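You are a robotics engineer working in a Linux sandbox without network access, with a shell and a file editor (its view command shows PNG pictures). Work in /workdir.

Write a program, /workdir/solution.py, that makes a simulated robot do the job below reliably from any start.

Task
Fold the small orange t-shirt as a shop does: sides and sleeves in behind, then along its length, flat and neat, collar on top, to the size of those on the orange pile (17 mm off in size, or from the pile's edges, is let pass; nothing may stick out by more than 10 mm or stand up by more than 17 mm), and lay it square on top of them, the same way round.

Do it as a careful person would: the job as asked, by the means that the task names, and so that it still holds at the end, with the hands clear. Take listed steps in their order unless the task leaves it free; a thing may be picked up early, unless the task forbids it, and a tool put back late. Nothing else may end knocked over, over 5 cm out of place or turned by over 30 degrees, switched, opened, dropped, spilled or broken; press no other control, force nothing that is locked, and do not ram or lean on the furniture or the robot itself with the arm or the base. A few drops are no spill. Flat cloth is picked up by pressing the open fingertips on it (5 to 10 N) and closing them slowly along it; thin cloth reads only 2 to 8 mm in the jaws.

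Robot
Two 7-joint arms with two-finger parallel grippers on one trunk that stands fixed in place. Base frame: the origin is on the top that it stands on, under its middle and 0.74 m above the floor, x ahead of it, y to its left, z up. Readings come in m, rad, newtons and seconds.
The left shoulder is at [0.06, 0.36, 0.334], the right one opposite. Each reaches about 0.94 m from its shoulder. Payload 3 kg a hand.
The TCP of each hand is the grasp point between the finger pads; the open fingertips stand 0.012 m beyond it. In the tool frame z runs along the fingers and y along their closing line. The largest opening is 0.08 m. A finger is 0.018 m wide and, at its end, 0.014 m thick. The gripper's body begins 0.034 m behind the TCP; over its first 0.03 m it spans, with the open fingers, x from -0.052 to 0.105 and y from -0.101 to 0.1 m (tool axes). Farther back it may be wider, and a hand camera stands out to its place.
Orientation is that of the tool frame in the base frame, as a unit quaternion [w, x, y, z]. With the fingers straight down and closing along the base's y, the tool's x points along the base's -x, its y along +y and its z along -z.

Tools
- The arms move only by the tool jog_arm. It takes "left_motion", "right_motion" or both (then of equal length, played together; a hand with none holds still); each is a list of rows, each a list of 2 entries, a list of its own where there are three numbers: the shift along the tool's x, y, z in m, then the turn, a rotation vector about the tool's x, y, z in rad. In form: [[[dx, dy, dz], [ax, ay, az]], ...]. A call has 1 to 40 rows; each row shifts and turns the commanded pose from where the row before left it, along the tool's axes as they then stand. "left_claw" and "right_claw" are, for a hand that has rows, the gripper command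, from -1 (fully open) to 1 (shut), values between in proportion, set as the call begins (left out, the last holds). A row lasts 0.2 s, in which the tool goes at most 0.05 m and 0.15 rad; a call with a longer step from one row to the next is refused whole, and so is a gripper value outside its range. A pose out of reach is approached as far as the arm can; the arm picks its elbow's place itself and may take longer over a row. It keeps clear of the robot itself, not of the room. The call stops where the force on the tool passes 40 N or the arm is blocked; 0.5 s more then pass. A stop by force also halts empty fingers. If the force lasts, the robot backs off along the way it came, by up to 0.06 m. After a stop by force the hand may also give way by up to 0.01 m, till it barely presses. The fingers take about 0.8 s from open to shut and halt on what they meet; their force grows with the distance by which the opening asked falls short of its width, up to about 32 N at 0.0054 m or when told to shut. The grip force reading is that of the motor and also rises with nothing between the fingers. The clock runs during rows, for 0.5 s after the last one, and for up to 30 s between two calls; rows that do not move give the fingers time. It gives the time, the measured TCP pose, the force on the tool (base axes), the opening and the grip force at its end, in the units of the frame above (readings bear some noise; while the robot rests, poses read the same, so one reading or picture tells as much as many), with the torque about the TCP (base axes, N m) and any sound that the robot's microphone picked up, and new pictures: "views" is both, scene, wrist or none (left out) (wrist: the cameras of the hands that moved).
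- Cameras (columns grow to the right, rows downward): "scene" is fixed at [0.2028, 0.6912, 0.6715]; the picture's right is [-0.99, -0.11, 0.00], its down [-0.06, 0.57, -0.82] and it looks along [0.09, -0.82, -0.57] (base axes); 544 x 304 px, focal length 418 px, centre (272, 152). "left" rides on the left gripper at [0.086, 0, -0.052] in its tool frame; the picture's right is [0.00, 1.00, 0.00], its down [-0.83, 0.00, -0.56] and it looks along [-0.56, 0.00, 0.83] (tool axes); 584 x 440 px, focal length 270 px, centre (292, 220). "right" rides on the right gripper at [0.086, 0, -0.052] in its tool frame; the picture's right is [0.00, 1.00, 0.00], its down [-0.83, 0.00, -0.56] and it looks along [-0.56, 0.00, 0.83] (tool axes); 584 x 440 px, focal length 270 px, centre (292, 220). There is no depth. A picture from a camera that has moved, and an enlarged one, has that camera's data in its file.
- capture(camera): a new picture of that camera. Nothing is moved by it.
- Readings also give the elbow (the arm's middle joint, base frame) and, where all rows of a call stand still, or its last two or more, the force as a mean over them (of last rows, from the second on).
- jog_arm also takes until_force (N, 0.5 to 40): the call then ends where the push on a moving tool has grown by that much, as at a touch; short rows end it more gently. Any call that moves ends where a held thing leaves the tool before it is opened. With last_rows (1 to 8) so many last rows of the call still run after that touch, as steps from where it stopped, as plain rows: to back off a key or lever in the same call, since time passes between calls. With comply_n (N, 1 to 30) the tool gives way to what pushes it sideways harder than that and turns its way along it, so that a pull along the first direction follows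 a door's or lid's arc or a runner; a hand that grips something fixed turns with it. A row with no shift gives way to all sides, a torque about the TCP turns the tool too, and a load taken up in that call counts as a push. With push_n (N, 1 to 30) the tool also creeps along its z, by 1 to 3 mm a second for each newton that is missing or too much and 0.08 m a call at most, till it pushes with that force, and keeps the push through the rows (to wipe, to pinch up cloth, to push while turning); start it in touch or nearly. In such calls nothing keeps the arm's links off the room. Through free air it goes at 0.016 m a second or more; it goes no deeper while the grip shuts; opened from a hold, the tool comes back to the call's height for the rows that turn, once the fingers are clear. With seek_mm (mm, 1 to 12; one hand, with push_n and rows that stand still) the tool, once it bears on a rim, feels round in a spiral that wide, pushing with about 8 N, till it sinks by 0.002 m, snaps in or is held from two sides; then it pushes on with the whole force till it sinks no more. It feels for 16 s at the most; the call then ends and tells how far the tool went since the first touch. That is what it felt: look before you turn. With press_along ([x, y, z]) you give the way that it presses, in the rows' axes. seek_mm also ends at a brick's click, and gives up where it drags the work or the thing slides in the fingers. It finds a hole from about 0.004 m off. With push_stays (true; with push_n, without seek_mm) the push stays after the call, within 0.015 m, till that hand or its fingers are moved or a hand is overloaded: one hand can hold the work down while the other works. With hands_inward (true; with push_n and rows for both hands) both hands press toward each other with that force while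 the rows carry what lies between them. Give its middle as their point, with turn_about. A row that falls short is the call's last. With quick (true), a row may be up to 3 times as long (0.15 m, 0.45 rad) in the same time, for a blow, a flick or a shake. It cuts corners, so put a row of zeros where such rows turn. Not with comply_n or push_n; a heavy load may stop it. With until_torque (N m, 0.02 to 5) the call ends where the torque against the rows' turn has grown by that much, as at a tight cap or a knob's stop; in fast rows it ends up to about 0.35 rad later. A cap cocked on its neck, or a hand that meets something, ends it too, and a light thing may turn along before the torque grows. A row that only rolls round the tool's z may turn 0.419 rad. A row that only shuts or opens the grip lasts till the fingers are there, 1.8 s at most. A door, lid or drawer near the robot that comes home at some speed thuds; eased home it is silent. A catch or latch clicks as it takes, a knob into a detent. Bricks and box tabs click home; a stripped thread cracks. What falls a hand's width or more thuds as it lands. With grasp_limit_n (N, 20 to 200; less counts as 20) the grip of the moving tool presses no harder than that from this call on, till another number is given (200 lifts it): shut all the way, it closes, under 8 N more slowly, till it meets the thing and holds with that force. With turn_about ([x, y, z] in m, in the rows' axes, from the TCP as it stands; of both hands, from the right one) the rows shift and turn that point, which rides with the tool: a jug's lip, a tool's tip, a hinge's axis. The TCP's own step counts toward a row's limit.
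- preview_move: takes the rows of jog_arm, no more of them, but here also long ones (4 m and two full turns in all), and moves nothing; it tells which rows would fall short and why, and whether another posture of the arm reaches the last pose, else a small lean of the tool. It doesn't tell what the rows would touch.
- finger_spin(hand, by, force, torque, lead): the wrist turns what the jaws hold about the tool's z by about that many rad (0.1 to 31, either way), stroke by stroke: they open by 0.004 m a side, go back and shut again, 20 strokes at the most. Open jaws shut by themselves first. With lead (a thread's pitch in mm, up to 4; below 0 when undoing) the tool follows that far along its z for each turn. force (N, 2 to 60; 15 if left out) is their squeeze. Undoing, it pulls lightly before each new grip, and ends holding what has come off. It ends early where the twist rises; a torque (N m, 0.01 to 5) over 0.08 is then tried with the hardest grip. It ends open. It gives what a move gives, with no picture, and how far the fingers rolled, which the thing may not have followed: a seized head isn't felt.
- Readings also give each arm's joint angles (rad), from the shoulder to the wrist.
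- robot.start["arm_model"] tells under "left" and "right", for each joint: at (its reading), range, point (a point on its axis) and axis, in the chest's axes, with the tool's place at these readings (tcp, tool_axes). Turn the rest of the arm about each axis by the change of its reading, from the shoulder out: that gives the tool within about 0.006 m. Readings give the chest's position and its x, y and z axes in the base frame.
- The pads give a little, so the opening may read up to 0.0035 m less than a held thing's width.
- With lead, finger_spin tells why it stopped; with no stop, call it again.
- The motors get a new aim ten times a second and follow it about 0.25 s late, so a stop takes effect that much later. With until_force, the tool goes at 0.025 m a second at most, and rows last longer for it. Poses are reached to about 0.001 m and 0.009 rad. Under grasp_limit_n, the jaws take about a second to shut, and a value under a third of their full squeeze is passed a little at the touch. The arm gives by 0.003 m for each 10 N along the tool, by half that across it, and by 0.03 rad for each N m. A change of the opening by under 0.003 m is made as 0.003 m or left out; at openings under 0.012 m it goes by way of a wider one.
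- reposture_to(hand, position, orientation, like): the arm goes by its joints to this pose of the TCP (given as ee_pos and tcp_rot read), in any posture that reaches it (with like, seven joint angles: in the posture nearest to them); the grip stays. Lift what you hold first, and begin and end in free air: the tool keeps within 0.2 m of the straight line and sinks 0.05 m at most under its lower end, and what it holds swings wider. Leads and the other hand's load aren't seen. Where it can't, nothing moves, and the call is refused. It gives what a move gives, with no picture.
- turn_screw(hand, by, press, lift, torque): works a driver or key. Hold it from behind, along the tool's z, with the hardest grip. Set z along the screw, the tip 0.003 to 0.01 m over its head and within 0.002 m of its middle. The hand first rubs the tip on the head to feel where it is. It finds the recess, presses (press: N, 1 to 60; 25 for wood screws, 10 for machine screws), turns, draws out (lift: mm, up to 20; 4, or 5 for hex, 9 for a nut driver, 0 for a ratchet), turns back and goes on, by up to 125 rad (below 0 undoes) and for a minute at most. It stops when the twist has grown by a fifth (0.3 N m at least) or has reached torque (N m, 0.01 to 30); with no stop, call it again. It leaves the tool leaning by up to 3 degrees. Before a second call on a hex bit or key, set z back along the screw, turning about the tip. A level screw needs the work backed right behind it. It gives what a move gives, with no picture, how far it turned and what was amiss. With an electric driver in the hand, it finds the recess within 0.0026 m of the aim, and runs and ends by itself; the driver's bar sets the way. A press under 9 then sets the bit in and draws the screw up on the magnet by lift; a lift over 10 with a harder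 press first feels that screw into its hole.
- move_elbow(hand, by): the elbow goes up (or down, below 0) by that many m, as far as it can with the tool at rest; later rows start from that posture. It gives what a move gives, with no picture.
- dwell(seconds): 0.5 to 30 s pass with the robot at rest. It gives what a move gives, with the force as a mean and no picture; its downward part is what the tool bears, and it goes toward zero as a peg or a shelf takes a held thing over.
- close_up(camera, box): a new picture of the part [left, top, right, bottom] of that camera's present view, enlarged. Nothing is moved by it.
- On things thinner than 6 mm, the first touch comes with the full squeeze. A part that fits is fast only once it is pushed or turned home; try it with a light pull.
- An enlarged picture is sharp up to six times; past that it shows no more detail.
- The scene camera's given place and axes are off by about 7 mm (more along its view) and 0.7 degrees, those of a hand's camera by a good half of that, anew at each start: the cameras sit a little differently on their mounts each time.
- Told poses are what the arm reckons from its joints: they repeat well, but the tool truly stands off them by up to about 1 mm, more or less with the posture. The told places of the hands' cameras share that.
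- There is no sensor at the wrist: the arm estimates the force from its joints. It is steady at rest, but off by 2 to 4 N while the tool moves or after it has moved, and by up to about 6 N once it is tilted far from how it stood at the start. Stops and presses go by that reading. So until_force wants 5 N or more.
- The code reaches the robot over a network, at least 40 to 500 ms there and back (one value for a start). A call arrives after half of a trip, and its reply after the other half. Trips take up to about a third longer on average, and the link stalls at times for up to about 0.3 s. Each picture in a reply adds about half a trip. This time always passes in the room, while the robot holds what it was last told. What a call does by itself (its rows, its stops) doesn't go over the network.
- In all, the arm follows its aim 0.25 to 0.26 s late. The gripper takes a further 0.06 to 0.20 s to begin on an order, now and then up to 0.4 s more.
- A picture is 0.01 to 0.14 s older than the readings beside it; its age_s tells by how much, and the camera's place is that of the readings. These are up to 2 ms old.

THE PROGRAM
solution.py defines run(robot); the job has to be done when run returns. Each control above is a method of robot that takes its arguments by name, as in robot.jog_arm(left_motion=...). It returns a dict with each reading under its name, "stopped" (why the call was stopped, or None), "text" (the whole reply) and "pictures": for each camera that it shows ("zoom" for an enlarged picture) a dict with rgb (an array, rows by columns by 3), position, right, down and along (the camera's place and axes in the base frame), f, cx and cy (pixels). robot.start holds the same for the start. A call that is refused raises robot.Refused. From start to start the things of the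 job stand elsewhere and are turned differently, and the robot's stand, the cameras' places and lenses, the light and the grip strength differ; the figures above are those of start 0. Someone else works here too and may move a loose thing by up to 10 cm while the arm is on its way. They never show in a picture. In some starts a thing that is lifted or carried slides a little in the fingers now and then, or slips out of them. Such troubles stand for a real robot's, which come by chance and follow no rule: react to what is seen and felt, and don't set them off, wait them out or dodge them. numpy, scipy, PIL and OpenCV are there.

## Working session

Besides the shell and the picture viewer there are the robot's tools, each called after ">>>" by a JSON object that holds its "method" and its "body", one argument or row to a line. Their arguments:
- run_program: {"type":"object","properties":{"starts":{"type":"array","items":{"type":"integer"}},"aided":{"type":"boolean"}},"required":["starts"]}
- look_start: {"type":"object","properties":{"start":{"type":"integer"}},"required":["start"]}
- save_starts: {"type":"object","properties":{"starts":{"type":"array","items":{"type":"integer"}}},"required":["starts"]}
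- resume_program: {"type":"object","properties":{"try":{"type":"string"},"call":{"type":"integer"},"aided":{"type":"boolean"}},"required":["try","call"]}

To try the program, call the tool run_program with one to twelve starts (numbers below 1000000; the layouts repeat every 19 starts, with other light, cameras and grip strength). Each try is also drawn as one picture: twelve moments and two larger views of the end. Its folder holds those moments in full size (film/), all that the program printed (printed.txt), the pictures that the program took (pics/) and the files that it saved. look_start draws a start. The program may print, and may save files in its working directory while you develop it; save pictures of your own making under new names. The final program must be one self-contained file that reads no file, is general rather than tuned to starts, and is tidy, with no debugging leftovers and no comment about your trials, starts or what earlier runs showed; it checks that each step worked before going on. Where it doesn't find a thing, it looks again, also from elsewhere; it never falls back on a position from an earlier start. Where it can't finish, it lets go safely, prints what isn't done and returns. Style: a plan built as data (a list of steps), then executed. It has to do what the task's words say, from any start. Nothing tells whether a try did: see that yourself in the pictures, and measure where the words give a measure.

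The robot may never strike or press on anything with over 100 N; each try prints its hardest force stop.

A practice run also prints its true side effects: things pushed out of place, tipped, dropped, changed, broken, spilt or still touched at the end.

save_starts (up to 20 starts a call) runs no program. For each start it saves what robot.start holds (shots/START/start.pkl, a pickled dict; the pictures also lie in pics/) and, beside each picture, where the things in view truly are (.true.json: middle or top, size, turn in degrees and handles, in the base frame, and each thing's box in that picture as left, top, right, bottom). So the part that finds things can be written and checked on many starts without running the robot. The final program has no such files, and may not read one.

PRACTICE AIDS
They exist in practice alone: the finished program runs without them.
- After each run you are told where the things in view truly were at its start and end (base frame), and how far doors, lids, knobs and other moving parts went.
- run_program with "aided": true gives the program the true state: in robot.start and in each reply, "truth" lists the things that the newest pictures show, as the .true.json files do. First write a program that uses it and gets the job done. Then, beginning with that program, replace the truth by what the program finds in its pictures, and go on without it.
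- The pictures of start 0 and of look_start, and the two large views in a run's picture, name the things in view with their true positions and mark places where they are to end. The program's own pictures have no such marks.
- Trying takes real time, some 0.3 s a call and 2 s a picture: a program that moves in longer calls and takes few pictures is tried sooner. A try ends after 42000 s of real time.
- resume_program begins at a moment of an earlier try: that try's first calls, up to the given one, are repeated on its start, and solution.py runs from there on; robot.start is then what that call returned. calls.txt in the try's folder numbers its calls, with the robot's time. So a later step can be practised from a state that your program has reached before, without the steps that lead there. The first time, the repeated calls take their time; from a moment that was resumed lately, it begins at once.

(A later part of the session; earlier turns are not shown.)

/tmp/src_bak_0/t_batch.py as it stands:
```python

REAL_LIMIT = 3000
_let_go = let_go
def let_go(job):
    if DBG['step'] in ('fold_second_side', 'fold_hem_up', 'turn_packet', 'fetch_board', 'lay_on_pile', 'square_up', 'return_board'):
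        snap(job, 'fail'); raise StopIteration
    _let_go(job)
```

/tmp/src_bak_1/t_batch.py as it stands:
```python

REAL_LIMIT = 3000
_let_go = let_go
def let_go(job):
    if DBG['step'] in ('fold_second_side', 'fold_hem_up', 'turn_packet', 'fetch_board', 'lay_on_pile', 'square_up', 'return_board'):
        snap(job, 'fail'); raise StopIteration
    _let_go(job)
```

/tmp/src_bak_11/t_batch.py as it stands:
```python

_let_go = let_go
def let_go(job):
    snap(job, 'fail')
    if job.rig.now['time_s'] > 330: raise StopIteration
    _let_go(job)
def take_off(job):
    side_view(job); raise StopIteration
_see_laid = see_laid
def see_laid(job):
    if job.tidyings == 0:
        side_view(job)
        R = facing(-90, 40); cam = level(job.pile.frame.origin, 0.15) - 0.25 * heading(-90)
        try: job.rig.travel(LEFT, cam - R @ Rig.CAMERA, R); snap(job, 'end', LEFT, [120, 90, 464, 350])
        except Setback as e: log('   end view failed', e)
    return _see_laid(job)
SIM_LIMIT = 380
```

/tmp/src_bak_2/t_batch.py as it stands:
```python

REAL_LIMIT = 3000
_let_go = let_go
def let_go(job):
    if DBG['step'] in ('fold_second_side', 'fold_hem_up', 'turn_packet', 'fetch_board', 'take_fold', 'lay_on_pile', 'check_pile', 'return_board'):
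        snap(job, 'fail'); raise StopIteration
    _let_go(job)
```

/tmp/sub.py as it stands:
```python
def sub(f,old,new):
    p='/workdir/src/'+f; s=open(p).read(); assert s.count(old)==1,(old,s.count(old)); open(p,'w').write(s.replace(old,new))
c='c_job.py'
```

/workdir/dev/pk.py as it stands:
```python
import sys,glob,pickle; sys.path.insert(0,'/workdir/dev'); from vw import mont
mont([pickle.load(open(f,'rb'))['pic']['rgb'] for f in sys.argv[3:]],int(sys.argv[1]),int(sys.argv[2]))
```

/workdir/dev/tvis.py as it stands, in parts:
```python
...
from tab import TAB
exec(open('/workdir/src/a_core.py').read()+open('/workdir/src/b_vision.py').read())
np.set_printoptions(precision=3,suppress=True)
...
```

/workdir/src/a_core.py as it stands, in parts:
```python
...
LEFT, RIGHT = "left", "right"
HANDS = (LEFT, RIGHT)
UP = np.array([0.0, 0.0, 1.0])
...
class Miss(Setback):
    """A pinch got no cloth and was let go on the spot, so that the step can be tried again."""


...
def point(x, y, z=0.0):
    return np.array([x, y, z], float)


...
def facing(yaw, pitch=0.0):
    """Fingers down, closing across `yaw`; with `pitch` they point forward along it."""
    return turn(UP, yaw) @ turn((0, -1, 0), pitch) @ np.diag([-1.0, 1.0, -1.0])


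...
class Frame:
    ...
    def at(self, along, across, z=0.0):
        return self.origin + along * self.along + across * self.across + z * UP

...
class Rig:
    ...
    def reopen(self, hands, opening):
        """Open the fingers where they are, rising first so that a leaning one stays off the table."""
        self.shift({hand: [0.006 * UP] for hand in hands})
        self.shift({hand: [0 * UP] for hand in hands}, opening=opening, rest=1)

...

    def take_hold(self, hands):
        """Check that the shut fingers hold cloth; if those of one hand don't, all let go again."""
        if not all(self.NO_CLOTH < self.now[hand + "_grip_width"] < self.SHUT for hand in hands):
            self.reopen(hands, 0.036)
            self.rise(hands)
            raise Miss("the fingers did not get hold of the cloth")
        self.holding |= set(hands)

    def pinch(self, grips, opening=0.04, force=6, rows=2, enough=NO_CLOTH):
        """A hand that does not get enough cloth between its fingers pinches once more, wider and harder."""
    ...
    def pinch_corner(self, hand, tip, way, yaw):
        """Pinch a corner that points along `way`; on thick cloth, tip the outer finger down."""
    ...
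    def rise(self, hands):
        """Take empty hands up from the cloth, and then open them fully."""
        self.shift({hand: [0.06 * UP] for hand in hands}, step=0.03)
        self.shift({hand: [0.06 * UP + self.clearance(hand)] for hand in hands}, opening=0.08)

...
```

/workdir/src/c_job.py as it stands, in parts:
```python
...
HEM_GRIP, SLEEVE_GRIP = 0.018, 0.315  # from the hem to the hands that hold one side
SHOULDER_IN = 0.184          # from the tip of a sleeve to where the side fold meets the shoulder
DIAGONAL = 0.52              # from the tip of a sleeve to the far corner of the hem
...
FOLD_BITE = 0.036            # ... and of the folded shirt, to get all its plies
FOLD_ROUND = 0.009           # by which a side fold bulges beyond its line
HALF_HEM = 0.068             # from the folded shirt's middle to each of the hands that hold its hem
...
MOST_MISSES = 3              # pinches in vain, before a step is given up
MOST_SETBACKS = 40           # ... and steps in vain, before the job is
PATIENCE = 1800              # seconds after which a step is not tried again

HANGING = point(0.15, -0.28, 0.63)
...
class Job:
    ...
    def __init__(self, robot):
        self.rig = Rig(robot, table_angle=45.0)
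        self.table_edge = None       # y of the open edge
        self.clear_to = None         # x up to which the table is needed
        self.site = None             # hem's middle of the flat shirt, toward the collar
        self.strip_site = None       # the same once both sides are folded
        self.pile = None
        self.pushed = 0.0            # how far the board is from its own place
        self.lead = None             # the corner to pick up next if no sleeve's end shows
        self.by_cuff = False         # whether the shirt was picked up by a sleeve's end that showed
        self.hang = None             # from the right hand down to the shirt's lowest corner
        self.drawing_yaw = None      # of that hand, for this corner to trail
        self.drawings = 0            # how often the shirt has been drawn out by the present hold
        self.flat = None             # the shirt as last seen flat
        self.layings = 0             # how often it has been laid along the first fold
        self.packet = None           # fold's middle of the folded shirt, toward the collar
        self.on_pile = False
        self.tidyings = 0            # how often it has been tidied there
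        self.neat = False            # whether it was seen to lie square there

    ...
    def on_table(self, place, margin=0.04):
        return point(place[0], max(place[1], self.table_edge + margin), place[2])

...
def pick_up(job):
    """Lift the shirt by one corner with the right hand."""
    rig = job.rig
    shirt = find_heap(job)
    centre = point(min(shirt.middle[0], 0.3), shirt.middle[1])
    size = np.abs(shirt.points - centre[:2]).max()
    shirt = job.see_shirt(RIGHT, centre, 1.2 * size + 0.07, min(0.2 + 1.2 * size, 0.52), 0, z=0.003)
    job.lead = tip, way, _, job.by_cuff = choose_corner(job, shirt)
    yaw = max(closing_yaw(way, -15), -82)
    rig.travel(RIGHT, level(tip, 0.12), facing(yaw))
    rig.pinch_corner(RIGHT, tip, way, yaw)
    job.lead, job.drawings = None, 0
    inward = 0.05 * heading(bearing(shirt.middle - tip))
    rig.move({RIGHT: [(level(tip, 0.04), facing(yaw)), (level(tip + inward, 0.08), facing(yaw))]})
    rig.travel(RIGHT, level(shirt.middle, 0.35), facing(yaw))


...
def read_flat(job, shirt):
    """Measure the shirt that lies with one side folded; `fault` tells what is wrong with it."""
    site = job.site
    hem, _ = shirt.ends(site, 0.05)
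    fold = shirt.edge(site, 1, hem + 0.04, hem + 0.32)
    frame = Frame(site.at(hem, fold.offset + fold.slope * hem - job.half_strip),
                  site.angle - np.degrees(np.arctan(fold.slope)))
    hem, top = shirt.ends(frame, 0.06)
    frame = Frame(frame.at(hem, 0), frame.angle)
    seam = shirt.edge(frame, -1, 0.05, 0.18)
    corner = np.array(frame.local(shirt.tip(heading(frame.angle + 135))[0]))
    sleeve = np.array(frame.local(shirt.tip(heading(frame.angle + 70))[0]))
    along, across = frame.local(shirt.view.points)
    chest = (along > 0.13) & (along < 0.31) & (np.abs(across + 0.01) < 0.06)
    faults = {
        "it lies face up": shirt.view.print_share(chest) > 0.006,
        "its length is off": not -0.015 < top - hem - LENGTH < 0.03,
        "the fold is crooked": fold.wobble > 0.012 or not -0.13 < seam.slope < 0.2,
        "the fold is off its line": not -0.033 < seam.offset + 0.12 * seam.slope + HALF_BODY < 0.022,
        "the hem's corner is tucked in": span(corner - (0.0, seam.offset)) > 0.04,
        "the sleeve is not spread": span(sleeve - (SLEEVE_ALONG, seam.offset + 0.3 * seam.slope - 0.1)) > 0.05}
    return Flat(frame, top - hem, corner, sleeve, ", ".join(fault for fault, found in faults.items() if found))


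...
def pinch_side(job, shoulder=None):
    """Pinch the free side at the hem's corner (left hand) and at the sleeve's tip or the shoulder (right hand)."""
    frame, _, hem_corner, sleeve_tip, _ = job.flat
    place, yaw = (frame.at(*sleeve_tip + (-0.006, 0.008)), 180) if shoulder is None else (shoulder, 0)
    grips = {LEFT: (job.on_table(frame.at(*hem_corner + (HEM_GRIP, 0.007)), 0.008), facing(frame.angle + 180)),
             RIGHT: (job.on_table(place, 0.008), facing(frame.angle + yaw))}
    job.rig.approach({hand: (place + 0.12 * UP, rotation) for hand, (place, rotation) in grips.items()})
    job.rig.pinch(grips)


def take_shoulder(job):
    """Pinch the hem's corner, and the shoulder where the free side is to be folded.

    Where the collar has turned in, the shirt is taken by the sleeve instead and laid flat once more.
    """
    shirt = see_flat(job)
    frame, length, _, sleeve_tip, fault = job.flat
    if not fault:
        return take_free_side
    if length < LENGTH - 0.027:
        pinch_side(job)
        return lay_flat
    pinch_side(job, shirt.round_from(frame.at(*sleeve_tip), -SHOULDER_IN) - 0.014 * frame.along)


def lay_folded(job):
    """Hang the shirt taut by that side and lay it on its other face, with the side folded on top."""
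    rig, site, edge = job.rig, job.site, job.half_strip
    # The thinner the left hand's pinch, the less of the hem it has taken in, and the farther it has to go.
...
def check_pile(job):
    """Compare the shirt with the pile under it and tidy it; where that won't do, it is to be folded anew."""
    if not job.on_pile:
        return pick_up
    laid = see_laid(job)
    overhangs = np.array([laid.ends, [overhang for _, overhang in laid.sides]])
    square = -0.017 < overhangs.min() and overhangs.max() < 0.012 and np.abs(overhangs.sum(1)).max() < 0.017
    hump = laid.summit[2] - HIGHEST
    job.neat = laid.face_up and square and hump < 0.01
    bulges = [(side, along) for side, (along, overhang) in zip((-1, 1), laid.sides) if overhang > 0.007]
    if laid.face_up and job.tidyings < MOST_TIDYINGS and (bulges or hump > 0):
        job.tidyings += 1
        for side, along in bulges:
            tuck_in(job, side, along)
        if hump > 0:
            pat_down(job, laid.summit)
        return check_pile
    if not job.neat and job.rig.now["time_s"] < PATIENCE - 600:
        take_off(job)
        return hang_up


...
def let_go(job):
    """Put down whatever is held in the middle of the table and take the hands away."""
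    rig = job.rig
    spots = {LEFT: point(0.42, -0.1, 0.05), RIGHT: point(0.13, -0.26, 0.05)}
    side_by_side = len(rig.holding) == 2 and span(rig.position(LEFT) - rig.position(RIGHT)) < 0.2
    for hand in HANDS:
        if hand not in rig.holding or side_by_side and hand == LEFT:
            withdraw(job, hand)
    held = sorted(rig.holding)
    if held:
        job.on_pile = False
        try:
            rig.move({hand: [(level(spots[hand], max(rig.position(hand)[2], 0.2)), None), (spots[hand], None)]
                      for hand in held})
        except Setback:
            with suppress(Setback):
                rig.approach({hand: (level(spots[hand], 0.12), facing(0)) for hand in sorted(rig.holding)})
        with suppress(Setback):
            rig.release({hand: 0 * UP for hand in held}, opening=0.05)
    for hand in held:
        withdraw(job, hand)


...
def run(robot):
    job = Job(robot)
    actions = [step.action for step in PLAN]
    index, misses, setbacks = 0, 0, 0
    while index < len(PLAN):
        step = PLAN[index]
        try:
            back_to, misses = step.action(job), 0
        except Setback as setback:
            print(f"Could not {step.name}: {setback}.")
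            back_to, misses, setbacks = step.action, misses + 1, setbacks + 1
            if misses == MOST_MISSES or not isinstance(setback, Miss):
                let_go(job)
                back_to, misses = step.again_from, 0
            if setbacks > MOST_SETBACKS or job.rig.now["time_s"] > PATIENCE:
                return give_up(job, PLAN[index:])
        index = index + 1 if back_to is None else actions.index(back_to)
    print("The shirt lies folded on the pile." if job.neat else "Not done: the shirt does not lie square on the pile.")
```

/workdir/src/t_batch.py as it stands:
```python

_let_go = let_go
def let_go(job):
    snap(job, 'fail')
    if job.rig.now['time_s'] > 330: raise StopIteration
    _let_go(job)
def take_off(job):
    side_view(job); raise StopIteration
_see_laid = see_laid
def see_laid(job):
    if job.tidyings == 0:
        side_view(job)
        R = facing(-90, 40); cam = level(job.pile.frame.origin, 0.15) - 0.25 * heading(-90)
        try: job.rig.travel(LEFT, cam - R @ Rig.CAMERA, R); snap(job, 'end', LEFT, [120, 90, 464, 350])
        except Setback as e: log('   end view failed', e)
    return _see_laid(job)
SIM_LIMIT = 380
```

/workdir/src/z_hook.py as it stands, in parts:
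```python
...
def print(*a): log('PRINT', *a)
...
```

```bash
cd /workdir && for r in runs/05[0-8]_start* runs/062_*; do [ -f $r/log.txt ] || continue; python3 - $r <<'E'
import sys,re
r=sys.argv[1]; L=open(r+'/log.txt').read().split('\n'); g=None; out=[]
for l in L:
    if l.startswith('STEP lay_folded'):
        g=re.findall(r"\('[lr]', ([\d.]+)\)",l)
    elif l.startswith('   flat') and g:
        m=re.search(r"\] ([\d.]+) \[(.*?)\] \[(.*?)\] len ([\d.]+) seam \[(.*?)\](.*)",l)
        if m: out.append('L%s R%s ang %s seam %s %s'%(g[0],g[1],m[1],m[5],m[6][:25])); 
        g=None
    elif l.startswith('   laid'):
        out.append(l.strip()[:100]); break
if out: print(r[5:],' | '.join(out[-2:]))
E
done | cut -c1-230
```

```text
050_start57 L0.0023 R0.0039 ang 166.5 seam -0.165 -0.009  0.001  
050_start58 L0.0027 R0.0038 ang 165.8 seam -0.157 -0.002  0.004  it lies face up, the fol | L0.0027 R0.0042 ang 165.7 seam -0.157  0.02   0.001  
050_start60 L0.0023 R0.005 ang 166.5 seam -0.165  0.125  0.001  its length is off, the h | L0.0022 R0.0047 ang 163.6 seam -0.146  0.346  0.003  it lies face up, its len
050_start62 L0.0022 R0.0042 ang 166.1 seam -0.164  0.075  0.001   | laid [-0.007  0.012] [ 0.031  0.     0.075 -0.001] summit [0.048 0.056] 0.082 up True pile [ 0.605 -
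050_start64 L0.0022 R0.0037 ang 167.2 seam -0.171  0.071  0.003  
050_start69 L0.0027 R0.0034 ang 167.2 seam -0.146 -0.036  0.002  
050_start70 L0.0022 R0.0041 ang 166.8 seam -0.167 -0.002  0.001  
050_start71 L0.0024 R0.0034 ang 166.5 seam -0.16   0.149  0.002  it lies face up | L0.0024 R0.0037 ang 164.2 seam -0.164  0.096  0.001  
050_start74 L0.003 R0.0039 ang 166.9 seam -0.155 -0.026  0.001  
050_start75 L0.0027 R0.0035 ang 165.3 seam -0.167  0.041  0.001  
051_start78 L0.003 R0.0042 ang 168.2 seam -0.151  0.017  0.011  
051_start79 L0.0025 R0.0043 ang 166.4 seam -0.186  0.091  0.002   | laid [ 0.    -0.004] [0.064 0.003 0.067 0.01 ] summit [0.012 0.064] 0.091 up True pile [ 0.58  -0.27
051_start80 L0.0022 R0.0045 ang 166.9 seam -0.182  0.061  0.001   | laid [ 0.009 -0.   ] [ 0.066  0.005  0.002 -0.005] summit [-0.018  0.046] 0.082 up True pile [ 0.591
051_start84 L0.0023 R0.0039 ang 166.3 seam -0.174  0.119  0.002   | laid [ 0.006 -0.009] [0.021 0.002 0.011 0.003] summit [-0.074  0.014] 0.086 up True pile [ 0.551 -0.
051_start85 L0.0021 R0.0042 ang 167.0 seam -0.187  0.067  0.001   | laid [-0.002  0.004] [0.062 0.019 0.059 0.014] summit [-0.072 -0.05 ] 0.085 up True pile [ 0.593 -0.
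051_start86 L0.0029 R0.0042 ang 168.4 seam -0.177  0.04   0.001   | laid [0.    0.001] [ 0.005 -0.003  0.008 -0.002] summit [-0.022  0.046] 0.084 up True pile [ 0.592 -
051_start87 L0.0041 R0.0033 ang 167.5 seam -0.146  0.058  0.002   | laid [0.01  0.006] [-0.     0.002  0.031  0.01 ] summit [-0.062  0.06 ] 0.082 up True pile [ 0.593 -
051_start90 L0.0022 R0.0033 ang 168.0 seam -0.192  0.177  0.002   | laid [-0.003  0.002] [0.063 0.001 0.056 0.001] summit [0.036 0.06 ] 0.084 up True pile [ 0.569 -0.16
051_start91 L0.0022 R0.0033 ang 166.7 seam -0.183  0.121  0.003   | laid [-0.002 -0.008] [ 0.082  0.011  0.042 -0.   ] summit [-0.084  0.   ] 0.072 up True pile [ 0.592
051_start92 L0.0028 R0.004 ang 166.4 seam -0.17  -0.041  0.001   | laid [-0.001 -0.004] [0.059 0.005 0.06  0.01 ] summit [-0.078 -0.04 ] 0.086 up True pile [ 0.592 -0.
051_start94 L0.0024 R0.0038 ang 166.2 seam -0.155 -0.044  0.005   | laid [0.004 0.004] [0.048 0.009 0.02  0.008] summit [0.032 0.054] 0.078 up True pile [ 0.553 -0.142 
052_start79 laid [0.02  0.001] [-0.018  0.077  0.029  0.002] summit [-0.064 -0.068] 0.103 up False pile [ 0.58  
053_start79 laid [-0.003  0.013] [ 0.013 -0.003  0.091  0.018] summit [0.018 0.064] 0.097 up True pile [ 0.579 -
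054_start79 laid [-0.005  0.01 ] [-0.016 -0.004  0.04  -0.005] summit [0.014 0.04 ] 0.101 up True pile [ 0.579 -
055_start79 laid [-0.005  0.01 ] [-0.012 -0.004  0.041 -0.005] summit [-0.002  0.046] 0.099 up True pile [ 0.579
056_start79 laid [-0.004  0.01 ] [-0.011 -0.004  0.047 -0.005] summit [0.01  0.044] 0.093 up True pile [ 0.579 -
057_start100 L0.0023 R0.0036 ang 166.8 seam -0.187  0.098  0.001   | laid [ 0.005 -0.009] [ 0.072  0.015 -0.021 -0.001] summit [-0.014  0.046] 0.086 up True pile [ 0.594
057_start101 L0.0038 R0.0035 ang 165.9 seam -0.149 -0.089  0.002   | laid [ 0.011 -0.003] [ 0.041  0.009 -0.058  0.001] summit [-0.084  0.016] 0.082 up True pile [ 0.591
057_start102 L0.0024 R0.0038 ang 166.2 seam -0.179  0.045  0.001  
057_start103 L0.0029 R0.0034 ang 169.0 seam -0.16   0.053  0.001   | laid [ 0.012 -0.009] [ 0.01   0.009 -0.007 -0.003] summit [-0.08   0.028] 0.081 up True pile [ 0.553
057_start104 L0.0022 R0.0037 ang 167.2 seam -0.183  0.022  0.001   | laid [ 0.013 -0.01 ] [0.038 0.019 0.045 0.003] summit [-0.038  0.02 ] 0.081 up True pile [ 0.591 -0.
057_start105 L0.0024 R0.0038 ang 168.2 seam -0.182  0.063  0.002   | laid [0.008 0.002] [0.007 0.006 0.005 0.002] summit [0.014 0.034] 0.084 up True pile [ 0.593 -0.256 
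057_start106 L0.002 R0.0037 ang 166.8 seam -0.188  0.059  0.002   | laid [ 0.008 -0.003] [ 0.043  0.001  0.022 -0.004] summit [-0.066  0.006] 0.099 up True pile [ 0.593
057_start95 L0.0022 R0.0039 ang 166.1 seam -0.197  0.237  0.001  it lies face up, the fol | L0.0023 R0.004 ang 166.8 seam -0.183  0.223  0.003  the fold is crooked
057_start96 L0.0024 R0.0041 ang 168.0 seam -0.184  0.084  0.002   | laid [ 0.007 -0.006] [ 0.019  0.005 -0.044  0.002] summit [-0.032  0.04 ] 0.082 up True pile [ 0.57 
057_start97 L0.0025 R0.004 ang 165.4 seam -0.174  0.015  0.002   | laid [ 0.01  -0.008] [-0.072 -0.     0.055  0.01 ] summit [-0.074  0.016] 0.08 up True pile [ 0.594 
057_start98 L0.0037 R0.0041 ang 165.7 seam -0.153 -0.019  0.002   | laid [ 0.015 -0.01 ] [-0.018  0.001  0.006  0.005] summit [-0.058  0.028] 0.082 up True pile [ 0.576
057_start99 L0.0031 R0.0037 ang 168.5 seam -0.181  0.201  0.002   | laid [ 0.008 -0.004] [0.014 0.013 0.037 0.006] summit [-0.046  0.006] 0.084 up True pile [ 0.59  -0.
058_start100 L0.0021 R0.0036 ang 166.1 seam -0.169  0.071  0.001   | laid [0.001 0.008] [ 0.059  0.004  0.034 -0.001] summit [-0.05   0.024] 0.084 up True pile [ 0.595 -
058_start102 L0.003 R0.0038 ang 167.9 seam -0.158  0.014  0.001   | laid [0.002 0.001] [0.013 0.002 0.038 0.006] summit [0.024 0.004] 0.085 up True pile [ 0.592 -0.076 
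058_start104 L0.0022 R0.0037 ang 167.2 seam -0.157 -0.     0.002   | laid [ 0.007 -0.004] [-0.002 -0.002  0.067  0.001] summit [-0.02   0.022] 0.086 up True pile [ 0.593
058_start107 L0.0023 R0.0039 ang 167.7 seam -0.164  0.126  0.002   | laid [0.009 0.002] [ 0.011  0.01  -0.052 -0.002] summit [-0.006  0.026] 0.09 up True pile [ 0.571 -0
058_start108 L0.0043 R0.0043 ang 169.8 seam -0.166 -0.017  0.002   | laid [-0.002  0.002] [ 0.015 -0.002  0.059  0.013] summit [ 0.052 -0.008] 0.077 up True pile [ 0.569
058_start109 L0.0032 R0.0039 ang 166.8 seam -0.142 -0.012  0.004   | laid [0.002 0.006] [ 0.012 -0.005 -0.009  0.002] summit [0.016 0.02 ] 0.088 up True pile [ 0.569 -0.
058_start110 L0.0042 R0.0042 ang 171.9 seam -0.191  0.123  0.002  
058_start111 L0.0046 R0.0044 ang 163.4 seam -0.116 -0.199  0.001   | laid [-0.003  0.   ] [0.011 0.007 0.068 0.007] summit [-0.018 -0.048] 0.085 up True pile [ 0.591 -0.
058_start112 L0.0024 R0.0042 ang 165.6 seam -0.164  0.035  0.001   | laid [-0.002 -0.001] [0.06  0.02  0.025 0.001] summit [-0.076  0.02 ] 0.083 up True pile [ 0.593 -0.
058_start113 L0.0023 R0.0037 ang 168.6 seam -0.157  0.069  0.001   | laid [ 0.008 -0.009] [ 0.034  0.012  0.028 -0.   ] summit [-0.084 -0.03 ] 0.087 up True pile [ 0.552
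058_start95 L0.0029 R0.0041 ang 168.6 seam -0.156 -0.001  0.002   | laid [ 0.003 -0.001] [ 0.001  0.007 -0.068  0.004] summit [-0.036  0.038] 0.083 up True pile [ 0.553
058_start99 L0.0024 R0.0041 ang 166.8 seam -0.154 -0.034  0.001   | laid [0.002 0.001] [ 0.022  0.    -0.048 -0.003] summit [-0.012  0.024] 0.086 up True pile [ 0.59  -
062_start126 L0.0029 R0.0038 ang 167.7 seam -0.155  0.029  0.001   | laid [0.    0.003] [0.052 0.008 0.025 0.   ] summit [-0.036  0.042] 0.077 up True pile [ 0.569 -0.12
062_start127 L0.0031 R0.0034 ang 168.4 seam -0.162  0.014  0.001   | laid [-0.004  0.002] [ 0.053  0.004 -0.059 -0.001] summit [0.034 0.038] 0.084 up True pile [ 0.552 -
062_start128 L0.0026 R0.0019 ang 167.0 seam -0.158 -0.048  0.001   | laid [0.001 0.005] [-0.029 -0.002 -0.009 -0.004] summit [-0.034  0.026] 0.081 up True pile [ 0.569 -
062_start129 L0.0025 R0.0037 ang 165.9 seam -0.161  0.09   0.005   | laid [ 0.004 -0.002] [0.03  0.001 0.035 0.001] summit [0.014 0.036] 0.089 up True pile [ 0.595 -0.14
062_start130 L0.0046 R0.0042 ang 165.8 seam -0.134 -0.099  0.002  the fold is crooked | laid [ 0.001 -0.003] [-0.031  0.014  0.047  0.008] summit [-0.036 -0.034] 0.083 up True pile [ 0.592
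062_start131 L0.0029 R0.0036 ang 166.4 seam -0.149  0.035  0.001   | laid [ 0.005 -0.001] [0.002 0.002 0.053 0.012] summit [-0.084  0.018] 0.08 up True pile [ 0.59  -0.2
062_start132 L0.0025 R0.0038 ang 166.6 seam -0.164  0.122  0.002   | laid [-0.001  0.007] [ 0.006  0.004  0.006 -0.005] summit [-0.006  0.036] 0.088 up True pile [ 0.553
062_start133 L0.0038 R0.0044 ang 164.1 seam -0.16  -0.009  0.002   | laid [0.    0.005] [0.011 0.004 0.036 0.015] summit [-0.084  0.036] 0.081 up True pile [ 0.552 -0.10
062_start135 L0.0029 R0.0038 ang 168.6 seam -0.16  -0.011  0.002   | laid [-0.002  0.   ] [0.034 0.001 0.062 0.004] summit [0.04  0.016] 0.078 up True pile [ 0.592 -0.17
062_start136 L0.0024 R0.0036 ang 167.6 seam -0.154 -0.006  0.001   | laid [ 0.003 -0.004] [-0.022  0.005 -0.033  0.002] summit [0.02  0.012] 0.081 up True pile [ 0.575 -
062_start138 L0.0025 R0.0042 ang 166.4 seam -0.173  0.072  0.001   | laid [-0.001  0.005] [ 0.038 -0.002  0.015 -0.001] summit [0.04 0.04] 0.082 up True pile [ 0.593 -0.
062_start142 L0.003 R0.0035 ang 164.2 seam -0.16  -0.034  0.001   | laid [-0.002 -0.003] [0.058 0.014 0.074 0.017] summit [-0.056  0.032] 0.088 up True pile [ 0.593 -0.
```

```bash
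cd /workdir && python3 - <<'E'
import glob,re
rows=[]
for f in sorted(glob.glob('runs/0[456]*/log.txt')):
    step=None;z=None
    for l in open(f):
        if l.startswith('STEP'): step=l.split()[1]
        elif l.startswith('   pinch') and step in('pick_up','take_hem_corner','take_other_sleeve'):
            z=float(re.search(r"'z([\d.]+)'",l)[1])
        elif l.startswith('   touch') and z is not None:
            w=float(re.search(r"\]\), ([-\d.e]+),",l)[1]); rows.append((step,z,w,f[5:17])); z=None
import numpy as np
for s in ('pick_up','take_hem_corner','take_other_sleeve'):
    for lo,hi in ((0,0.0172),(0.0172,0.0194),(0.0194,0.022),(0.022,0.025),(0.025,0.1)):
        r=[x for x in rows if x[0]==s and lo<x[1]<=hi]
        print(s,lo,hi,len(r),'miss',sum(x[2]<0.0006 for x in r),'thick',sum(x[2]>0.004 for x in r))
E
for r in runs/062_*; do echo "== $r"; awk '/snap lifted/{f=1} f&&/STEP|PRINT|lowest/{print}' $r/log.txt | grep -v -E "measure_pile|make_room|see_hanging|draw_out" | sed -E 's/ call [0-9]+//; s/ real [0-9]+//' | cut -c1-90 | tr '\n' ';' | cut -c1-900; echo; done
```

```text
pick_up 0 0.0172 93 miss 6 thick 1
pick_up 0.0172 0.0194 115 miss 2 thick 3
pick_up 0.0194 0.022 41 miss 4 thick 3
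pick_up 0.022 0.025 12 miss 3 thick 0
pick_up 0.025 0.1 5 miss 3 thick 0
take_hem_corner 0 0.0172 117 miss 2 thick 1
take_hem_corner 0.0172 0.0194 42 miss 2 thick 4
take_hem_corner 0.0194 0.022 0 miss 0 thick 0
take_hem_corner 0.022 0.025 0 miss 0 thick 0
take_hem_corner 0.025 0.1 0 miss 0 thick 0
take_other_sleeve 0 0.0172 107 miss 1 thick 0
take_other_sleeve 0.0172 0.0194 4 miss 0 thick 0
take_other_sleeve 0.0194 0.022 0 miss 0 thick 0
take_other_sleeve 0.022 0.025 0 miss 0 thick 0
take_other_sleeve 0.025 0.1 0 miss 0 thick 0
== runs/062_start126
STEP hang_up t=457 ('r', 0.0081);PRINT Could not find its lowest corner: the shirt is not seen to hang from the hand.;STEP pick_up t=520;PRINT Could not pick it up by a sleeve: the fingers did not get hold of the cloth.;STEP pick_up t=546;PRINT Could not pick it up by a sleeve: the fingers did not get hold of the cloth.;STEP pick_up t=569;PRINT Could not pick it up by a sleeve: the fingers did not get hold of the cloth.;STEP bring_into_reach t=605;STEP pick_up t=621;

== runs/062_start127
STEP hang_up t=419 ('r', 0.0044);   lowest [ 0.02  -0.059 -0.419] -71;STEP take_hem_corner t=469 ('r', 0.0042);STEP lay_doubled t=477 ('l', 0.0031) ('r', 0.0042);STEP take_other_sleeve t=498 ('l', 0.0031);PRINT Could not take the other sleeve: the left hand does not hold the hem's corner.;STEP pick_up t=522;STEP hang_up t=537 ('r', 0.0026);   lowest [ 0.027  0.026 -0.509] 44;STEP take_hem_corner t=566 ('r', 0.0026);STEP lay_doubled t=576 ('l', 0.0023) ('r', 0.0026);STEP take_other_sleeve t=597 ('l', 0.0023);STEP lay_flat t=604 ('l', 0.0023) ('r', 0.0021);

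== runs/062_start128
STEP hang_up t=414 ('r', 0.0067);PRINT Could not find its lowest corner: the shirt is not seen to hang from the hand.;STEP pick_up t=472;STEP hang_up t=491 ('r', 0.0026);   lowest [ 0.016 -0.04  -0.335] -68;STEP take_hem_corner t=521 ('r', 0.0022);PRINT Could not take the corner of its hem: the right hand does not hold a sleeve's end.;STEP pick_up t=544;STEP hang_up t=562 ('r', 0.0022);   lowest [-0.034  0.018 -0.498] 152;STEP take_hem_corner t=596 ('r', 0.0019);STEP hang_up t=598 ('r', 0.0019);

== runs/062_start129
STEP hang_up t=500 ('r', 0.0043);PRINT Could not find its lowest corner: the shirt is not seen to hang from the hand.;STEP pick_up t=555;STEP hang_up t=573 ('r', 0.0019);   lowest [-0.006 -0.076 -0.345] -95;STEP take_hem_corner t=602 ('r', 0.0019);STEP lay_doubled t=609 ('l', 0.0025) ('r', 0.0019);STEP take_other_sleeve t=628 ('l', 0.0025);PRINT Could not take the other sleeve: the left hand does not hold the hem's corner.;STEP pick_up t=649;STEP hang_up t=665 ('r', 0.0022);

== runs/062_start130
STEP hang_up t=479 ('r', 0.0038);   lowest [ 0.022 -0.043 -0.436] -63;STEP take_hem_corner t=532 ('r', 0.0038);STEP lay_doubled t=541 ('l', 0.0027) ('r', 0.0038);STEP take_other_sleeve t=563 ('l', 0.0027);PRINT Could not take the other sleeve: the left hand does not hold the hem's corner.;STEP pick_up t=590;STEP hang_up t=607 ('r', 0.0019);   lowest [ 0.01   0.012 -0.454] 49;STEP take_hem_corner t=643 ('r', 0.0019);STEP lay_doubled t=654 ('l', 0.003) ('r', 0.0019);STEP take_other_sleeve t=678 ('l', 0.003);PRINT Could not take the other sleeve: the left hand does not hold the hem's corner.;

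== runs/062_start131
STEP hang_up t=419 ('r', 0.0058);   lowest [-0.041  0.064 -0.324] 123;STEP take_hem_corner t=470 ('r', 0.004);PRINT Could not take the corner of its hem: the right hand does not hold a sleeve's end.;STEP pick_up t=493;STEP hang_up t=509 ('r', 0.0029);   lowest [-0.025 -0.039 -0.489] -123;STEP take_hem_corner t=542 ('r', 0.0025);STEP lay_doubled t=549 ('l', 0.0022) ('r', 0.0025);STEP take_other_sleeve t=569 ('l', 0.0022);STEP lay_flat t=577 ('l', 0.0022) ('r', 0.0022);

== runs/062_start132
STEP hang_up t=420 ('r', 0.0065);   lowest [-0.041  0.042 -0.333] 135;STEP take_hem_corner t=467 ('r', 0.0049);PRINT Could not take the corner of its hem: the right hand does not hold a sleeve's end.;STEP pick_up t=489;STEP hang_up t=505 ('r', 0.0029);   lowest [ 0.033 -0.002 -0.476] -3;STEP take_hem_corner t=533 ('r', 0.0029);STEP lay_doubled t=540 ('l', 0.003) ('r', 0.0029);STEP take_other_sleeve t=558 ('l', 0.0029);PRINT Could not take the other sleeve: the left hand does not hold the hem's corner.;STEP pick_up t=578;

== runs/062_start133
STEP hang_up t=482 ('r', 0.0038);   lowest [ 0.059 -0.04  -0.414] -34;STEP take_hem_corner t=529 ('r', 0.0036);STEP lay_doubled t=537 ('l', 0.0039) ('r', 0.0036);STEP take_other_sleeve t=559 ('l', 0.0036);PRINT Could not take the other sleeve: the left hand does not hold the hem's corner.;STEP pick_up t=581;STEP hang_up t=599 ('r', 0.0018);   lowest [-0.015 -0.022 -0.441] -125;STEP take_hem_corner t=629 ('r', 0.0017);STEP lay_doubled t=638 ('l', 0.0032) ('r', 0.0017);STEP take_other_sleeve t=660 ('l', 0.0032);PRINT Could not take the other sleeve: the left hand does not hold the hem's corner.;

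== runs/062_start135
STEP hang_up t=427 ('r', 0.0041);   lowest [ 0.035 -0.025 -0.43 ] -36;STEP take_hem_corner t=484 ('r', 0.0041);STEP lay_doubled t=495 ('l', 0.0029) ('r', 0.0041);STEP take_other_sleeve t=521 ('l', 0.0029);PRINT Could not take the other sleeve: the left hand does not hold the hem's corner.;STEP pick_up t=549;STEP hang_up t=568 ('r', 0.002);   lowest [ 0.059  0.03  -0.492] 27;STEP take_hem_corner t=602 ('r', 0.002);PRINT Could not take the corner of its hem: the right hand does not hold a sleeve's end.;STEP pick_up t=630;

== runs/062_start136
STEP hang_up t=433 ('r', 0.005);   lowest [-0.003  0.035 -0.3  ] 95;STEP take_hem_corner t=485 ('r', 0.005);PRINT Could not take the corner of its hem: the right hand does not hold a sleeve's end.;STEP pick_up t=510;STEP hang_up t=532 ('r', 0.0032);   lowest [-0.035 -0.002 -0.475] -177;STEP take_hem_corner t=566 ('r', 0.0032);STEP lay_doubled t=576 ('l', 0.0022) ('r', 0.0032);STEP take_other_sleeve t=598 ('l', 0.0022);PRINT Could not take the other sleeve: the left hand does not hold the hem's corner.;STEP pick_up t=626;

== runs/062_start138
STEP hang_up t=399 ('r', 0.0034);   lowest [ 0.051 -0.051 -0.397] -45;STEP take_hem_corner t=450 ('r', 0.0034);STEP lay_doubled t=461 ('l', 0.0017) ('r', 0.0034);STEP take_other_sleeve t=486 ('l', 0.0016);PRINT Could not take the other sleeve: the left hand does not hold the hem's corner.;STEP pick_up t=509;STEP hang_up t=524 ('r', 0.0024);   lowest [-0.006  0.054 -0.487] 96;STEP take_hem_corner t=555 ('r', 0.0022);STEP lay_doubled t=563 ('l', 0.0023) ('r', 0.0022);STEP take_other_sleeve t=586 ('l', 0.0023);PRINT Could not take the other sleeve: the left hand does not hold the hem's corner.;STEP pick_up t=608;

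== runs/062_start142
STEP hang_up t=590 ('r', 0.0043);PRINT Could not find its lowest corner: the shirt is not seen to hang from the hand.;STEP pick_up t=646;STEP hang_up t=664 ('r', 0.002);   lowest [-0.039 -0.079 -0.345] -116;STEP take_hem_corner t=693 ('r', 0.002);STEP lay_doubled t=701 ('l', 0.0022) ('r', 0.002);STEP take_other_sleeve t=718 ('l', 0.0022);PRINT Could not take the other sleeve: the left hand does not hold the hem's corner.;
```

```bash
cd /workdir && cp -r src /tmp/src_bak_12 && python3 - <<'E'
exec(open('/tmp/sub.py').read())
sub(c,"SHOULDER_IN = 0.184 ","SHOULDER_IN = 0.179 ")
sub(c,"not -0.13 < seam.slope < 0.2","not -0.09 < seam.slope < 0.2")
sub(c,"PATIENCE = 1800              # seconds after which a step is not tried again\n",
"PATIENCE = 2700              # seconds after which a step is not tried again\nREFOLDING = 1000             # seconds to allow for folding the shirt anew\n")
sub(c,"PATIENCE - 600","PATIENCE - REFOLDING")
sub(c,"FOLD_ROUND = 0.009 ","PLEATED = 0.004              # the opening of fingers that have taken in too much of the hem\nFOLD_ROUND = 0.009 ")
sub(c,"""        self.layings = 0             # how often it has been laid along the first fold
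""","""        self.layings = 0             # how often it has been laid along the first fold
        self.hem_shy = 0.0           # how much farther out than usual the hem's corner is to be pinched
""")
sub(c,"""        self.table_edge = None       # y of the open edge
""","""        self.misses = 0              # pinches in vain in the present step
        self.table_edge = None       # y of the open edge
""")
sub(c,"frame.at(*hem_corner + (HEM_GRIP, 0.007)), 0.008), facing(frame.angle + 180)),\n             RIGHT: (job.on_table(place, 0.008), facing(frame.angle + yaw))}",
"hem, 0.008), facing(frame.angle + 180)),\n             RIGHT: (job.on_table(place, 0.008), facing(frame.angle + yaw))}")
sub(c,"""    place, yaw = (frame.at(*sleeve_tip + (-0.006""","""    hem = frame.at(*hem_corner + (HEM_GRIP, 0.007 - job.hem_shy))
    place, yaw = (frame.at(*sleeve_tip + (-0.006""")
sub(c,"""-SHOULDER_IN) - 0.014 * frame.along)
""","""-SHOULDER_IN) - 0.014 * frame.along)
    job.hem_shy = 0.004 if job.rig.now[LEFT + "_grip_width"] > PLEATED and not job.misses else 0.0
    if job.hem_shy:
        job.rig.unpinch(HANDS)
        raise Miss("the left hand took in too much of the hem")
""")
sub('a_core.py',"""    def take_hold(self, hands):
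""","""    def unpinch(self, hands):
        self.holding -= set(hands)
        self.reopen(hands, 0.036)
        self.rise(hands)

    def take_hold(self, hands):
""")
sub('a_core.py',"""            self.reopen(hands, 0.036)
            self.rise(hands)
            raise Miss""","""            self.unpinch(hands)
            raise Miss""")
sub('a_core.py','A pinch got no cloth and was let go on the spot','A pinch failed and was let go on the spot')
sub(c,"""    rig.pinch_corner(RIGHT, tip, way, yaw)
    job.lead, job""","""    if job.misses < MOST_MISSES - 1:
        rig.pinch_corner(RIGHT, tip, way, yaw)
    else:
        # A thick, round corner slips out of the fingers; its top ply does not.
        rig.pinch({RIGHT: (tip - 0.028 * way + 0.014 * UP, facing(yaw))}, 0.05, 7, rows=8)
    job.lead, job""")
sub(c,"RIGHT: point(0.13, -0.26, 0.05)}","RIGHT: point(0.14, -0.245, 0.05)}")
sub(c,"""    index, misses, setbacks = 0, 0, 0
""","""    index, setbacks = 0, 0
""")
sub(c,"back_to, misses = step.action(job), 0","back_to, job.misses = step.action(job), 0")
sub(c,"""            back_to, misses, setbacks = step.action, misses + 1, setbacks + 1
            if misses == MOST_MISSES""","""            back_to, job.misses, setbacks = step.action, job.misses + 1, setbacks + 1
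            if job.misses == MOST_MISSES""")
sub(c,"back_to, misses = step.again_from, 0","back_to, job.misses = step.again_from, 0")
E
grep -n "STEP take_shoulder" runs/062_start130/log.txt; cat dev/res.py; grep -n "0.13, -0.26" -r /tmp/src_bak_*/c_job.py | cut -c1-150 | head -3;  grep -n "spots = " -r /tmp/src_bak_*/c_job.py | cut -c1-150
```

```text
43:STEP take_shoulder call 75 t=150 real 1492
52:STEP take_shoulder call 93 t=196 real 1843
"usage: res.py run_dir call [stop_step ...]  -> dev build that resumes at that call"
import sys,os,subprocess
d,call=sys.argv[1],sys.argv[2]
line=[l for l in open(f'/workdir/runs/{d}/states.txt') if l.split()[0]==call.split(':')[0] and (':' not in call or l.split()[1]==call.split(':')[1])][-1]
n,step,state=line.strip().split(' ',2)
state=state.replace('np.float64','float').replace('np.float32','float')
open('/tmp/res_tail.py','w').write('\n'+open('/workdir/dev/am.py').read()+f'\nRESUME=({n},{step!r},{state})\nSTOP_AT={tuple(sys.argv[3:])!r}\n')
subprocess.run(['/workdir/src/mk.sh','z_hook.py',*os.environ.get('X','').split(),'/tmp/res_tail.py']); print(n,step)
/tmp/src_bak_0/c_job.py:511:    spots = {LEFT: point(0.42, -0.1, 0.05), RIGHT: point(0.13, -0.26, 0.05)}
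/tmp/src_bak_1/c_job.py:499:    spots = {LEFT: point(0.42, -0.1, 0.05), RIGHT: point(0.13, -0.26, 0.05)}
/tmp/src_bak_10/c_job.py:709:    spots = {LEFT: point(0.42, -0.1, 0.05), RIGHT: point(0.13, -0.26, 0.05)}
/tmp/src_bak_0/c_job.py:511:    spots = {LEFT: point(0.42, -0.1, 0.05), RIGHT: point(0.13, -0.26, 0.05)}
/tmp/src_bak_1/c_job.py:499:    spots = {LEFT: point(0.42, -0.1, 0.05), RIGHT: point(0.13, -0.26, 0.05)}
/tmp/src_bak_10/c_job.py:709:    spots = {LEFT: point(0.42, -0.1, 0.05), RIGHT: point(0.13, -0.26, 0.05)}
/tmp/src_bak_11/c_job.py:709:    spots = {LEFT: point(0.42, -0.1, 0.05), RIGHT: point(0.13, -0.26, 0.05)}
/tmp/src_bak_12/c_job.py:713:    spots = {LEFT: point(0.42, -0.1, 0.05), RIGHT: point(0.13, -0.26, 0.05)}
/tmp/src_bak_2/c_job.py:505:    spots = {LEFT: point(0.42, -0.1, 0.05), RIGHT: point(0.13, -0.26, 0.05)}
/tmp/src_bak_3/c_job.py:505:    spots = {LEFT: point(0.42, -0.1, 0.05), RIGHT: point(0.13, -0.26, 0.05)}
/tmp/src_bak_4/c_job.py:533:    spots = {LEFT: point(0.42, -0.1, 0.05), RIGHT: point(0.13, -0.26, 0.05)}
/tmp/src_bak_5/c_job.py:606:    spots = {LEFT: point(0.42, -0.1, 0.05), RIGHT: point(0.13, -0.26, 0.05)}
/tmp/src_bak_6/c_job.py:616:    spots = {LEFT: point(0.42, -0.1, 0.05), RIGHT: point(0.13, -0.26, 0.05)}
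/tmp/src_bak_7/c_job.py:662:    spots = {LEFT: point(0.42, -0.1, 0.05), RIGHT: point(0.13, -0.26, 0.05)}
/tmp/src_bak_8/c_job.py:670:    spots = {LEFT: point(0.42, -0.1, 0.05), RIGHT: point(0.13, -0.26, 0.05)}
/tmp/src_bak_9/c_job.py:672:    spots = {LEFT: point(0.42, -0.1, 0.05), RIGHT: point(0.13, -0.26, 0.05)}
```

```bash
cd /workdir && python3 - <<'E'
exec(open('/tmp/sub.py').read())
sub(c,"    hem = frame.at(*hem_corner + (HEM_GRIP, 0.007 - job.hem_shy))\n","    hem, job.hem_shy = frame.at(*hem_corner + (HEM_GRIP, 0.007 - job.hem_shy)), 0.0\n")
sub(c,"""    job.hem_shy = 0.004 if job.rig.now[LEFT + "_grip_width"] > PLEATED and not job.misses else 0.0
    if job.hem_shy:
""","""    if job.rig.now[LEFT + "_grip_width"] > PLEATED and not job.misses:
        job.hem_shy = 0.004
""")
E
sed -n 43,66p runs/062_start130/log.txt | cut -c1-200; X="t_batch.py" python3 dev/res.py 062_start130 93:take_shoulder turn_packet
```

```text
STEP take_shoulder call 75 t=150 real 1492
   pic 15_take_shoulder open 0.67 top 0.038 corners [[ 0.467 -0.308  0.002] [ 0.52  -0.139  0.008] [ 0.196 -0.185  0.014] [ 0.156 -0.366  0.01 ] [ 0.132 -0.11   0.002]]
   flat [ 0.521 -0.171  0.   ] 175.4 [ 0.034 -0.133] [ 0.343 -0.229] len 0.410 seam [-0.122 -0.182  0.006] it lies face up, its length is off, the fold is crooked, the sleeve is not spread
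   pinch {'l': (array([ 0.459, -0.293,  0.   ]), -5, 'z0.0164'), 'r': (array([ 0.13 , -0.199,  0.   ]), 175, 'z0.0158')}
   touch 84 ('l', array([ 0.459, -0.293,  0.016]), 0.0046, [-1.0, 0.6, 5.4]) ('r', array([ 0.13 , -0.199,  0.015]), 0.0042, [-2.3, -0.6, 6.0]) gap 0.342
STEP lay_folded call 84 t=171 real 1609 ('l', 0.0046) ('r', 0.0042)
STEP take_free_side call 90 t=189 real 1832
   pic 16_take_free_side open 0.72 top 0.040 corners [[ 0.512 -0.137  0.014] [ 0.508 -0.311  0.01 ] [ 0.167 -0.339  0.009] [ 0.222 -0.173  0.013] [ 0.114 -0.088  0.002]]
   flat [ 0.527 -0.184  0.   ] 165.8 [-0.009 -0.124] [ 0.307 -0.242] len 0.433 seam [-0.134 -0.099  0.002] the fold is crooked
STEP take_shoulder call 93 t=196 real 1843
   pic 17_take_shoulder open 0.72 top 0.040 corners [[ 0.512 -0.137  0.014] [ 0.508 -0.311  0.01 ] [ 0.167 -0.339  0.009] [ 0.222 -0.173  0.013] [ 0.114 -0.088  0.002]]
   flat [ 0.526 -0.185  0.   ] 165.5 [-0.01  -0.123] [ 0.306 -0.242] len 0.433 seam [-0.132 -0.105  0.002] 
STEP take_free_side call 95 t=197 real 1845
   pic 18_take_free_side open 0.72 top 0.040 corners [[ 0.512 -0.137  0.014] [ 0.508 -0.311  0.01 ] [ 0.167 -0.339  0.009] [ 0.222 -0.173  0.013] [ 0.114 -0.088  0.002]]
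   flat [ 0.526 -0.185  0.   ] 165.4 [-0.01  -0.123] [ 0.306 -0.242] len 0.434 seam [-0.132 -0.106  0.002] 
   pinch {'l': (array([ 0.489, -0.295,  0.   ]), -15, 'z0.0150'), 'r': (array([ 0.177, -0.336,  0.   ]), -15, 'z0.0156')}
   touch 103 ('l', array([ 0.489, -0.295,  0.015]), 0.003, [-0.9, 0.2, 5.7]) ('r', array([ 0.177, -0.336,  0.015]), 0.0023, [-0.8, 0.2, 1.8]) gap 0.315
STEP fold_second_side call 103 t=209 real 1901 ('l', 0.003) ('r', 0.0023)
STEP fold_hem_up call 108 t=220 real 2041
   pic 19_fold_hem_up open 0.52 top 0.037 corners [[ 0.438 -0.227  0.015] [ 0.464 -0.3    0.016] [ 0.156 -0.216  0.017] [ 0.163 -0.319  0.012] [ 0.04  -0.272  0.002]]
   strip [ 0.464 -0.266  0.   ] 180.0 [0.43 0.18]
   pinch {'l': (array([ 0.452, -0.198,  0.002]), -90, 'z0.0192'), 'r': (array([ 0.452, -0.334,  0.002]), 90, 'z0.0178')}
   touch 117 ('l', array([ 0.452, -0.198,  0.018]), 0.0023, [-1.8, 0.6, 5.4]) ('r', array([ 0.452, -0.333,  0.017]), 0.0053, [0.1, 0.1, 5.4]) gap 0.134
STEP turn_packet call 123 t=253 real 2291
93 take_shoulder
```

```bash
cd /workdir && X="t_batch.py" python3 dev/res.py 062_start130 75:take_shoulder turn_packet
```

```text
75 take_shoulder
```

>>> {"method": "resume_program", "body": {
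  "try": "062_start130",
  "call": 75,
  "aided": true
}}

```text
start 130: the program ran to its end; ended at 274 s after 57 calls; force stops 0; side effects: kt board was pushed out of place; picture: runs/063_start130/film.png
truly, at the start (base frame, m): small orange t-shirt middle [0.389, 0.03, 0.022], its own corners (two of the hem, then the upper outer ends) [[0.445, 0.028, 0.003], [0.383, 0.026, 0.002], [0.387, 0.1, 0.001], [0.378, -0.093, 0.002]], the middle of its top edge [0.332, 0.019, 0.002], 22% lying open; folded orange t-shirt middle [0.645, 0.24, 0.037], turned 45.0 degrees; folded orange t-shirt middle [0.635, 0.245, 0.016], turned 43.0 degrees; shirt board middle [0.638, 0.24, 0.003], turned 44.0 degrees
truly, at the end (base frame, m): small orange t-shirt middle [0.371, -0.031, 0.015], its own corners (two of the hem, then the upper outer ends) [[0.267, -0.099, 0.02], [0.307, -0.143, 0.002], [0.336, 0.003, 0.014], [0.433, -0.074, 0.009]], the middle of its top edge [0.295, -0.088, 0.002], 26% lying open
```

```bash
cd /workdir; cut -c1-220 runs/063_start130/log.txt; python3 dev/pk.py 3 520 runs/063_start130/0[1-6]*.pkl
```

```text
STEP take_shoulder call 75 t=150 real 1253
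   pic 01_take_shoulder open 0.67 top 0.038 corners [[ 0.467 -0.308  0.002] [ 0.52  -0.139  0.008] [ 0.196 -0.185  0.014] [ 0.156 -0.366  0.01 ] [ 0.132 -0.11   0.002]]
   flat [ 0.521 -0.171  0.   ] 175.3 [ 0.032 -0.13 ] [ 0.342 -0.23 ] len 0.409 seam [-0.122 -0.187  0.006] it lies face up, its length is off, the fold is crooked, the sleeve is not spread
   pinch {'l': (array([ 0.461, -0.29 ,  0.   ]), -5, 'z0.0160'), 'r': (array([ 0.13 , -0.203,  0.   ]), 175, 'z0.0155')}
   touch 84 ('l', array([ 0.462, -0.29 ,  0.015]), 0.0049, [0.2, 0.1, 6.0]) ('r', array([ 0.13 , -0.203,  0.015]), 0.0038, [-1.9, 0.9, 5.5]) gap 0.343
PRINT Could not take it by the hem and the shoulder: the left hand took in too much of the hem.
STEP take_shoulder call 88 t=177 real 1438
   pic 02_take_shoulder open 0.66 top 0.034 corners [[ 0.468 -0.307  0.002] [ 0.521 -0.159  0.008] [ 0.198 -0.188  0.014] [ 0.143 -0.358  0.01 ] [ 0.127 -0.125  0.002]]
   flat [ 0.52 -0.19  0.  ] 172.3 [ 0.01  -0.115] [ 0.344 -0.224] len 0.408 seam [-0.121 -0.19   0.005] it lies face up, its length is off, the fold is crooked, the sleeve is not spread
   pinch {'l': (array([ 0.477, -0.298,  0.   ]), -8, 'z0.0156'), 'r': (array([ 0.127, -0.196,  0.   ]), 172, 'z0.0151')}
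   touch 97 ('l', array([ 0.477, -0.298,  0.015]), 0.0042, [-1.9, 1.0, 6.2]) ('r', array([ 0.127, -0.196,  0.015]), 0.0049, [-1.3, -0.7, 4.4]) gap 0.364
STEP lay_folded call 97 t=196 real 1528 ('l', 0.0042) ('r', 0.0049)
STEP take_free_side call 103 t=214 real 1803
   pic 03_take_free_side open 0.69 top 0.039 corners [[ 0.506 -0.139  0.006] [ 0.494 -0.305  0.002] [ 0.155 -0.305  0.008] [ 0.202 -0.169  0.009] [ 0.118 -0.06   0.003]]
   flat [ 0.523 -0.168  0.   ] 166.4 [-0.002 -0.136] [ 0.322 -0.229] len 0.430 seam [-0.141 -0.043  0.001] 
   pinch {'l': (array([ 0.477, -0.29 ,  0.   ]), -14, 'z0.0161'), 'r': (array([ 0.165, -0.308,  0.   ]), -14, 'z0.0155')}
   touch 112 ('l', array([ 0.477, -0.29 ,  0.015]), 0.0023, [-0.7, 0.6, 5.0]) ('r', array([ 0.165, -0.309,  0.015]), 0.0027, [-0.9, 0.4, 1.2]) gap 0.313
STEP fold_second_side call 112 t=231 real 1878 ('l', 0.0023) ('r', 0.0027)
STEP fold_hem_up call 117 t=242 real 2027
   pic 04_fold_hem_up open 0.49 top 0.039 corners [[ 0.447 -0.256  0.006] [ 0.468 -0.31   0.012] [ 0.147 -0.238  0.023] [ 0.16  -0.358  0.011] [ 0.053 -0.271  0.003]]
   strip [ 0.47  -0.279  0.   ] 180.3 [0.425 0.171]
   pinch {'l': (array([ 0.458, -0.211,  0.002]), -90, 'z0.0199'), 'r': (array([ 0.459, -0.347,  0.002]), 90, 'z0.0177')}
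   touch 126 ('l', array([ 0.458, -0.212,  0.017]), 0.0042, [-1.3, 0.3, 6.4]) ('r', array([ 0.458, -0.346,  0.016]), 0.0038, [-1.7, -0.2, 6.7]) gap 0.135
STEP turn_packet call 132 t=274 real 2294
STOPPED
END real 2294
```

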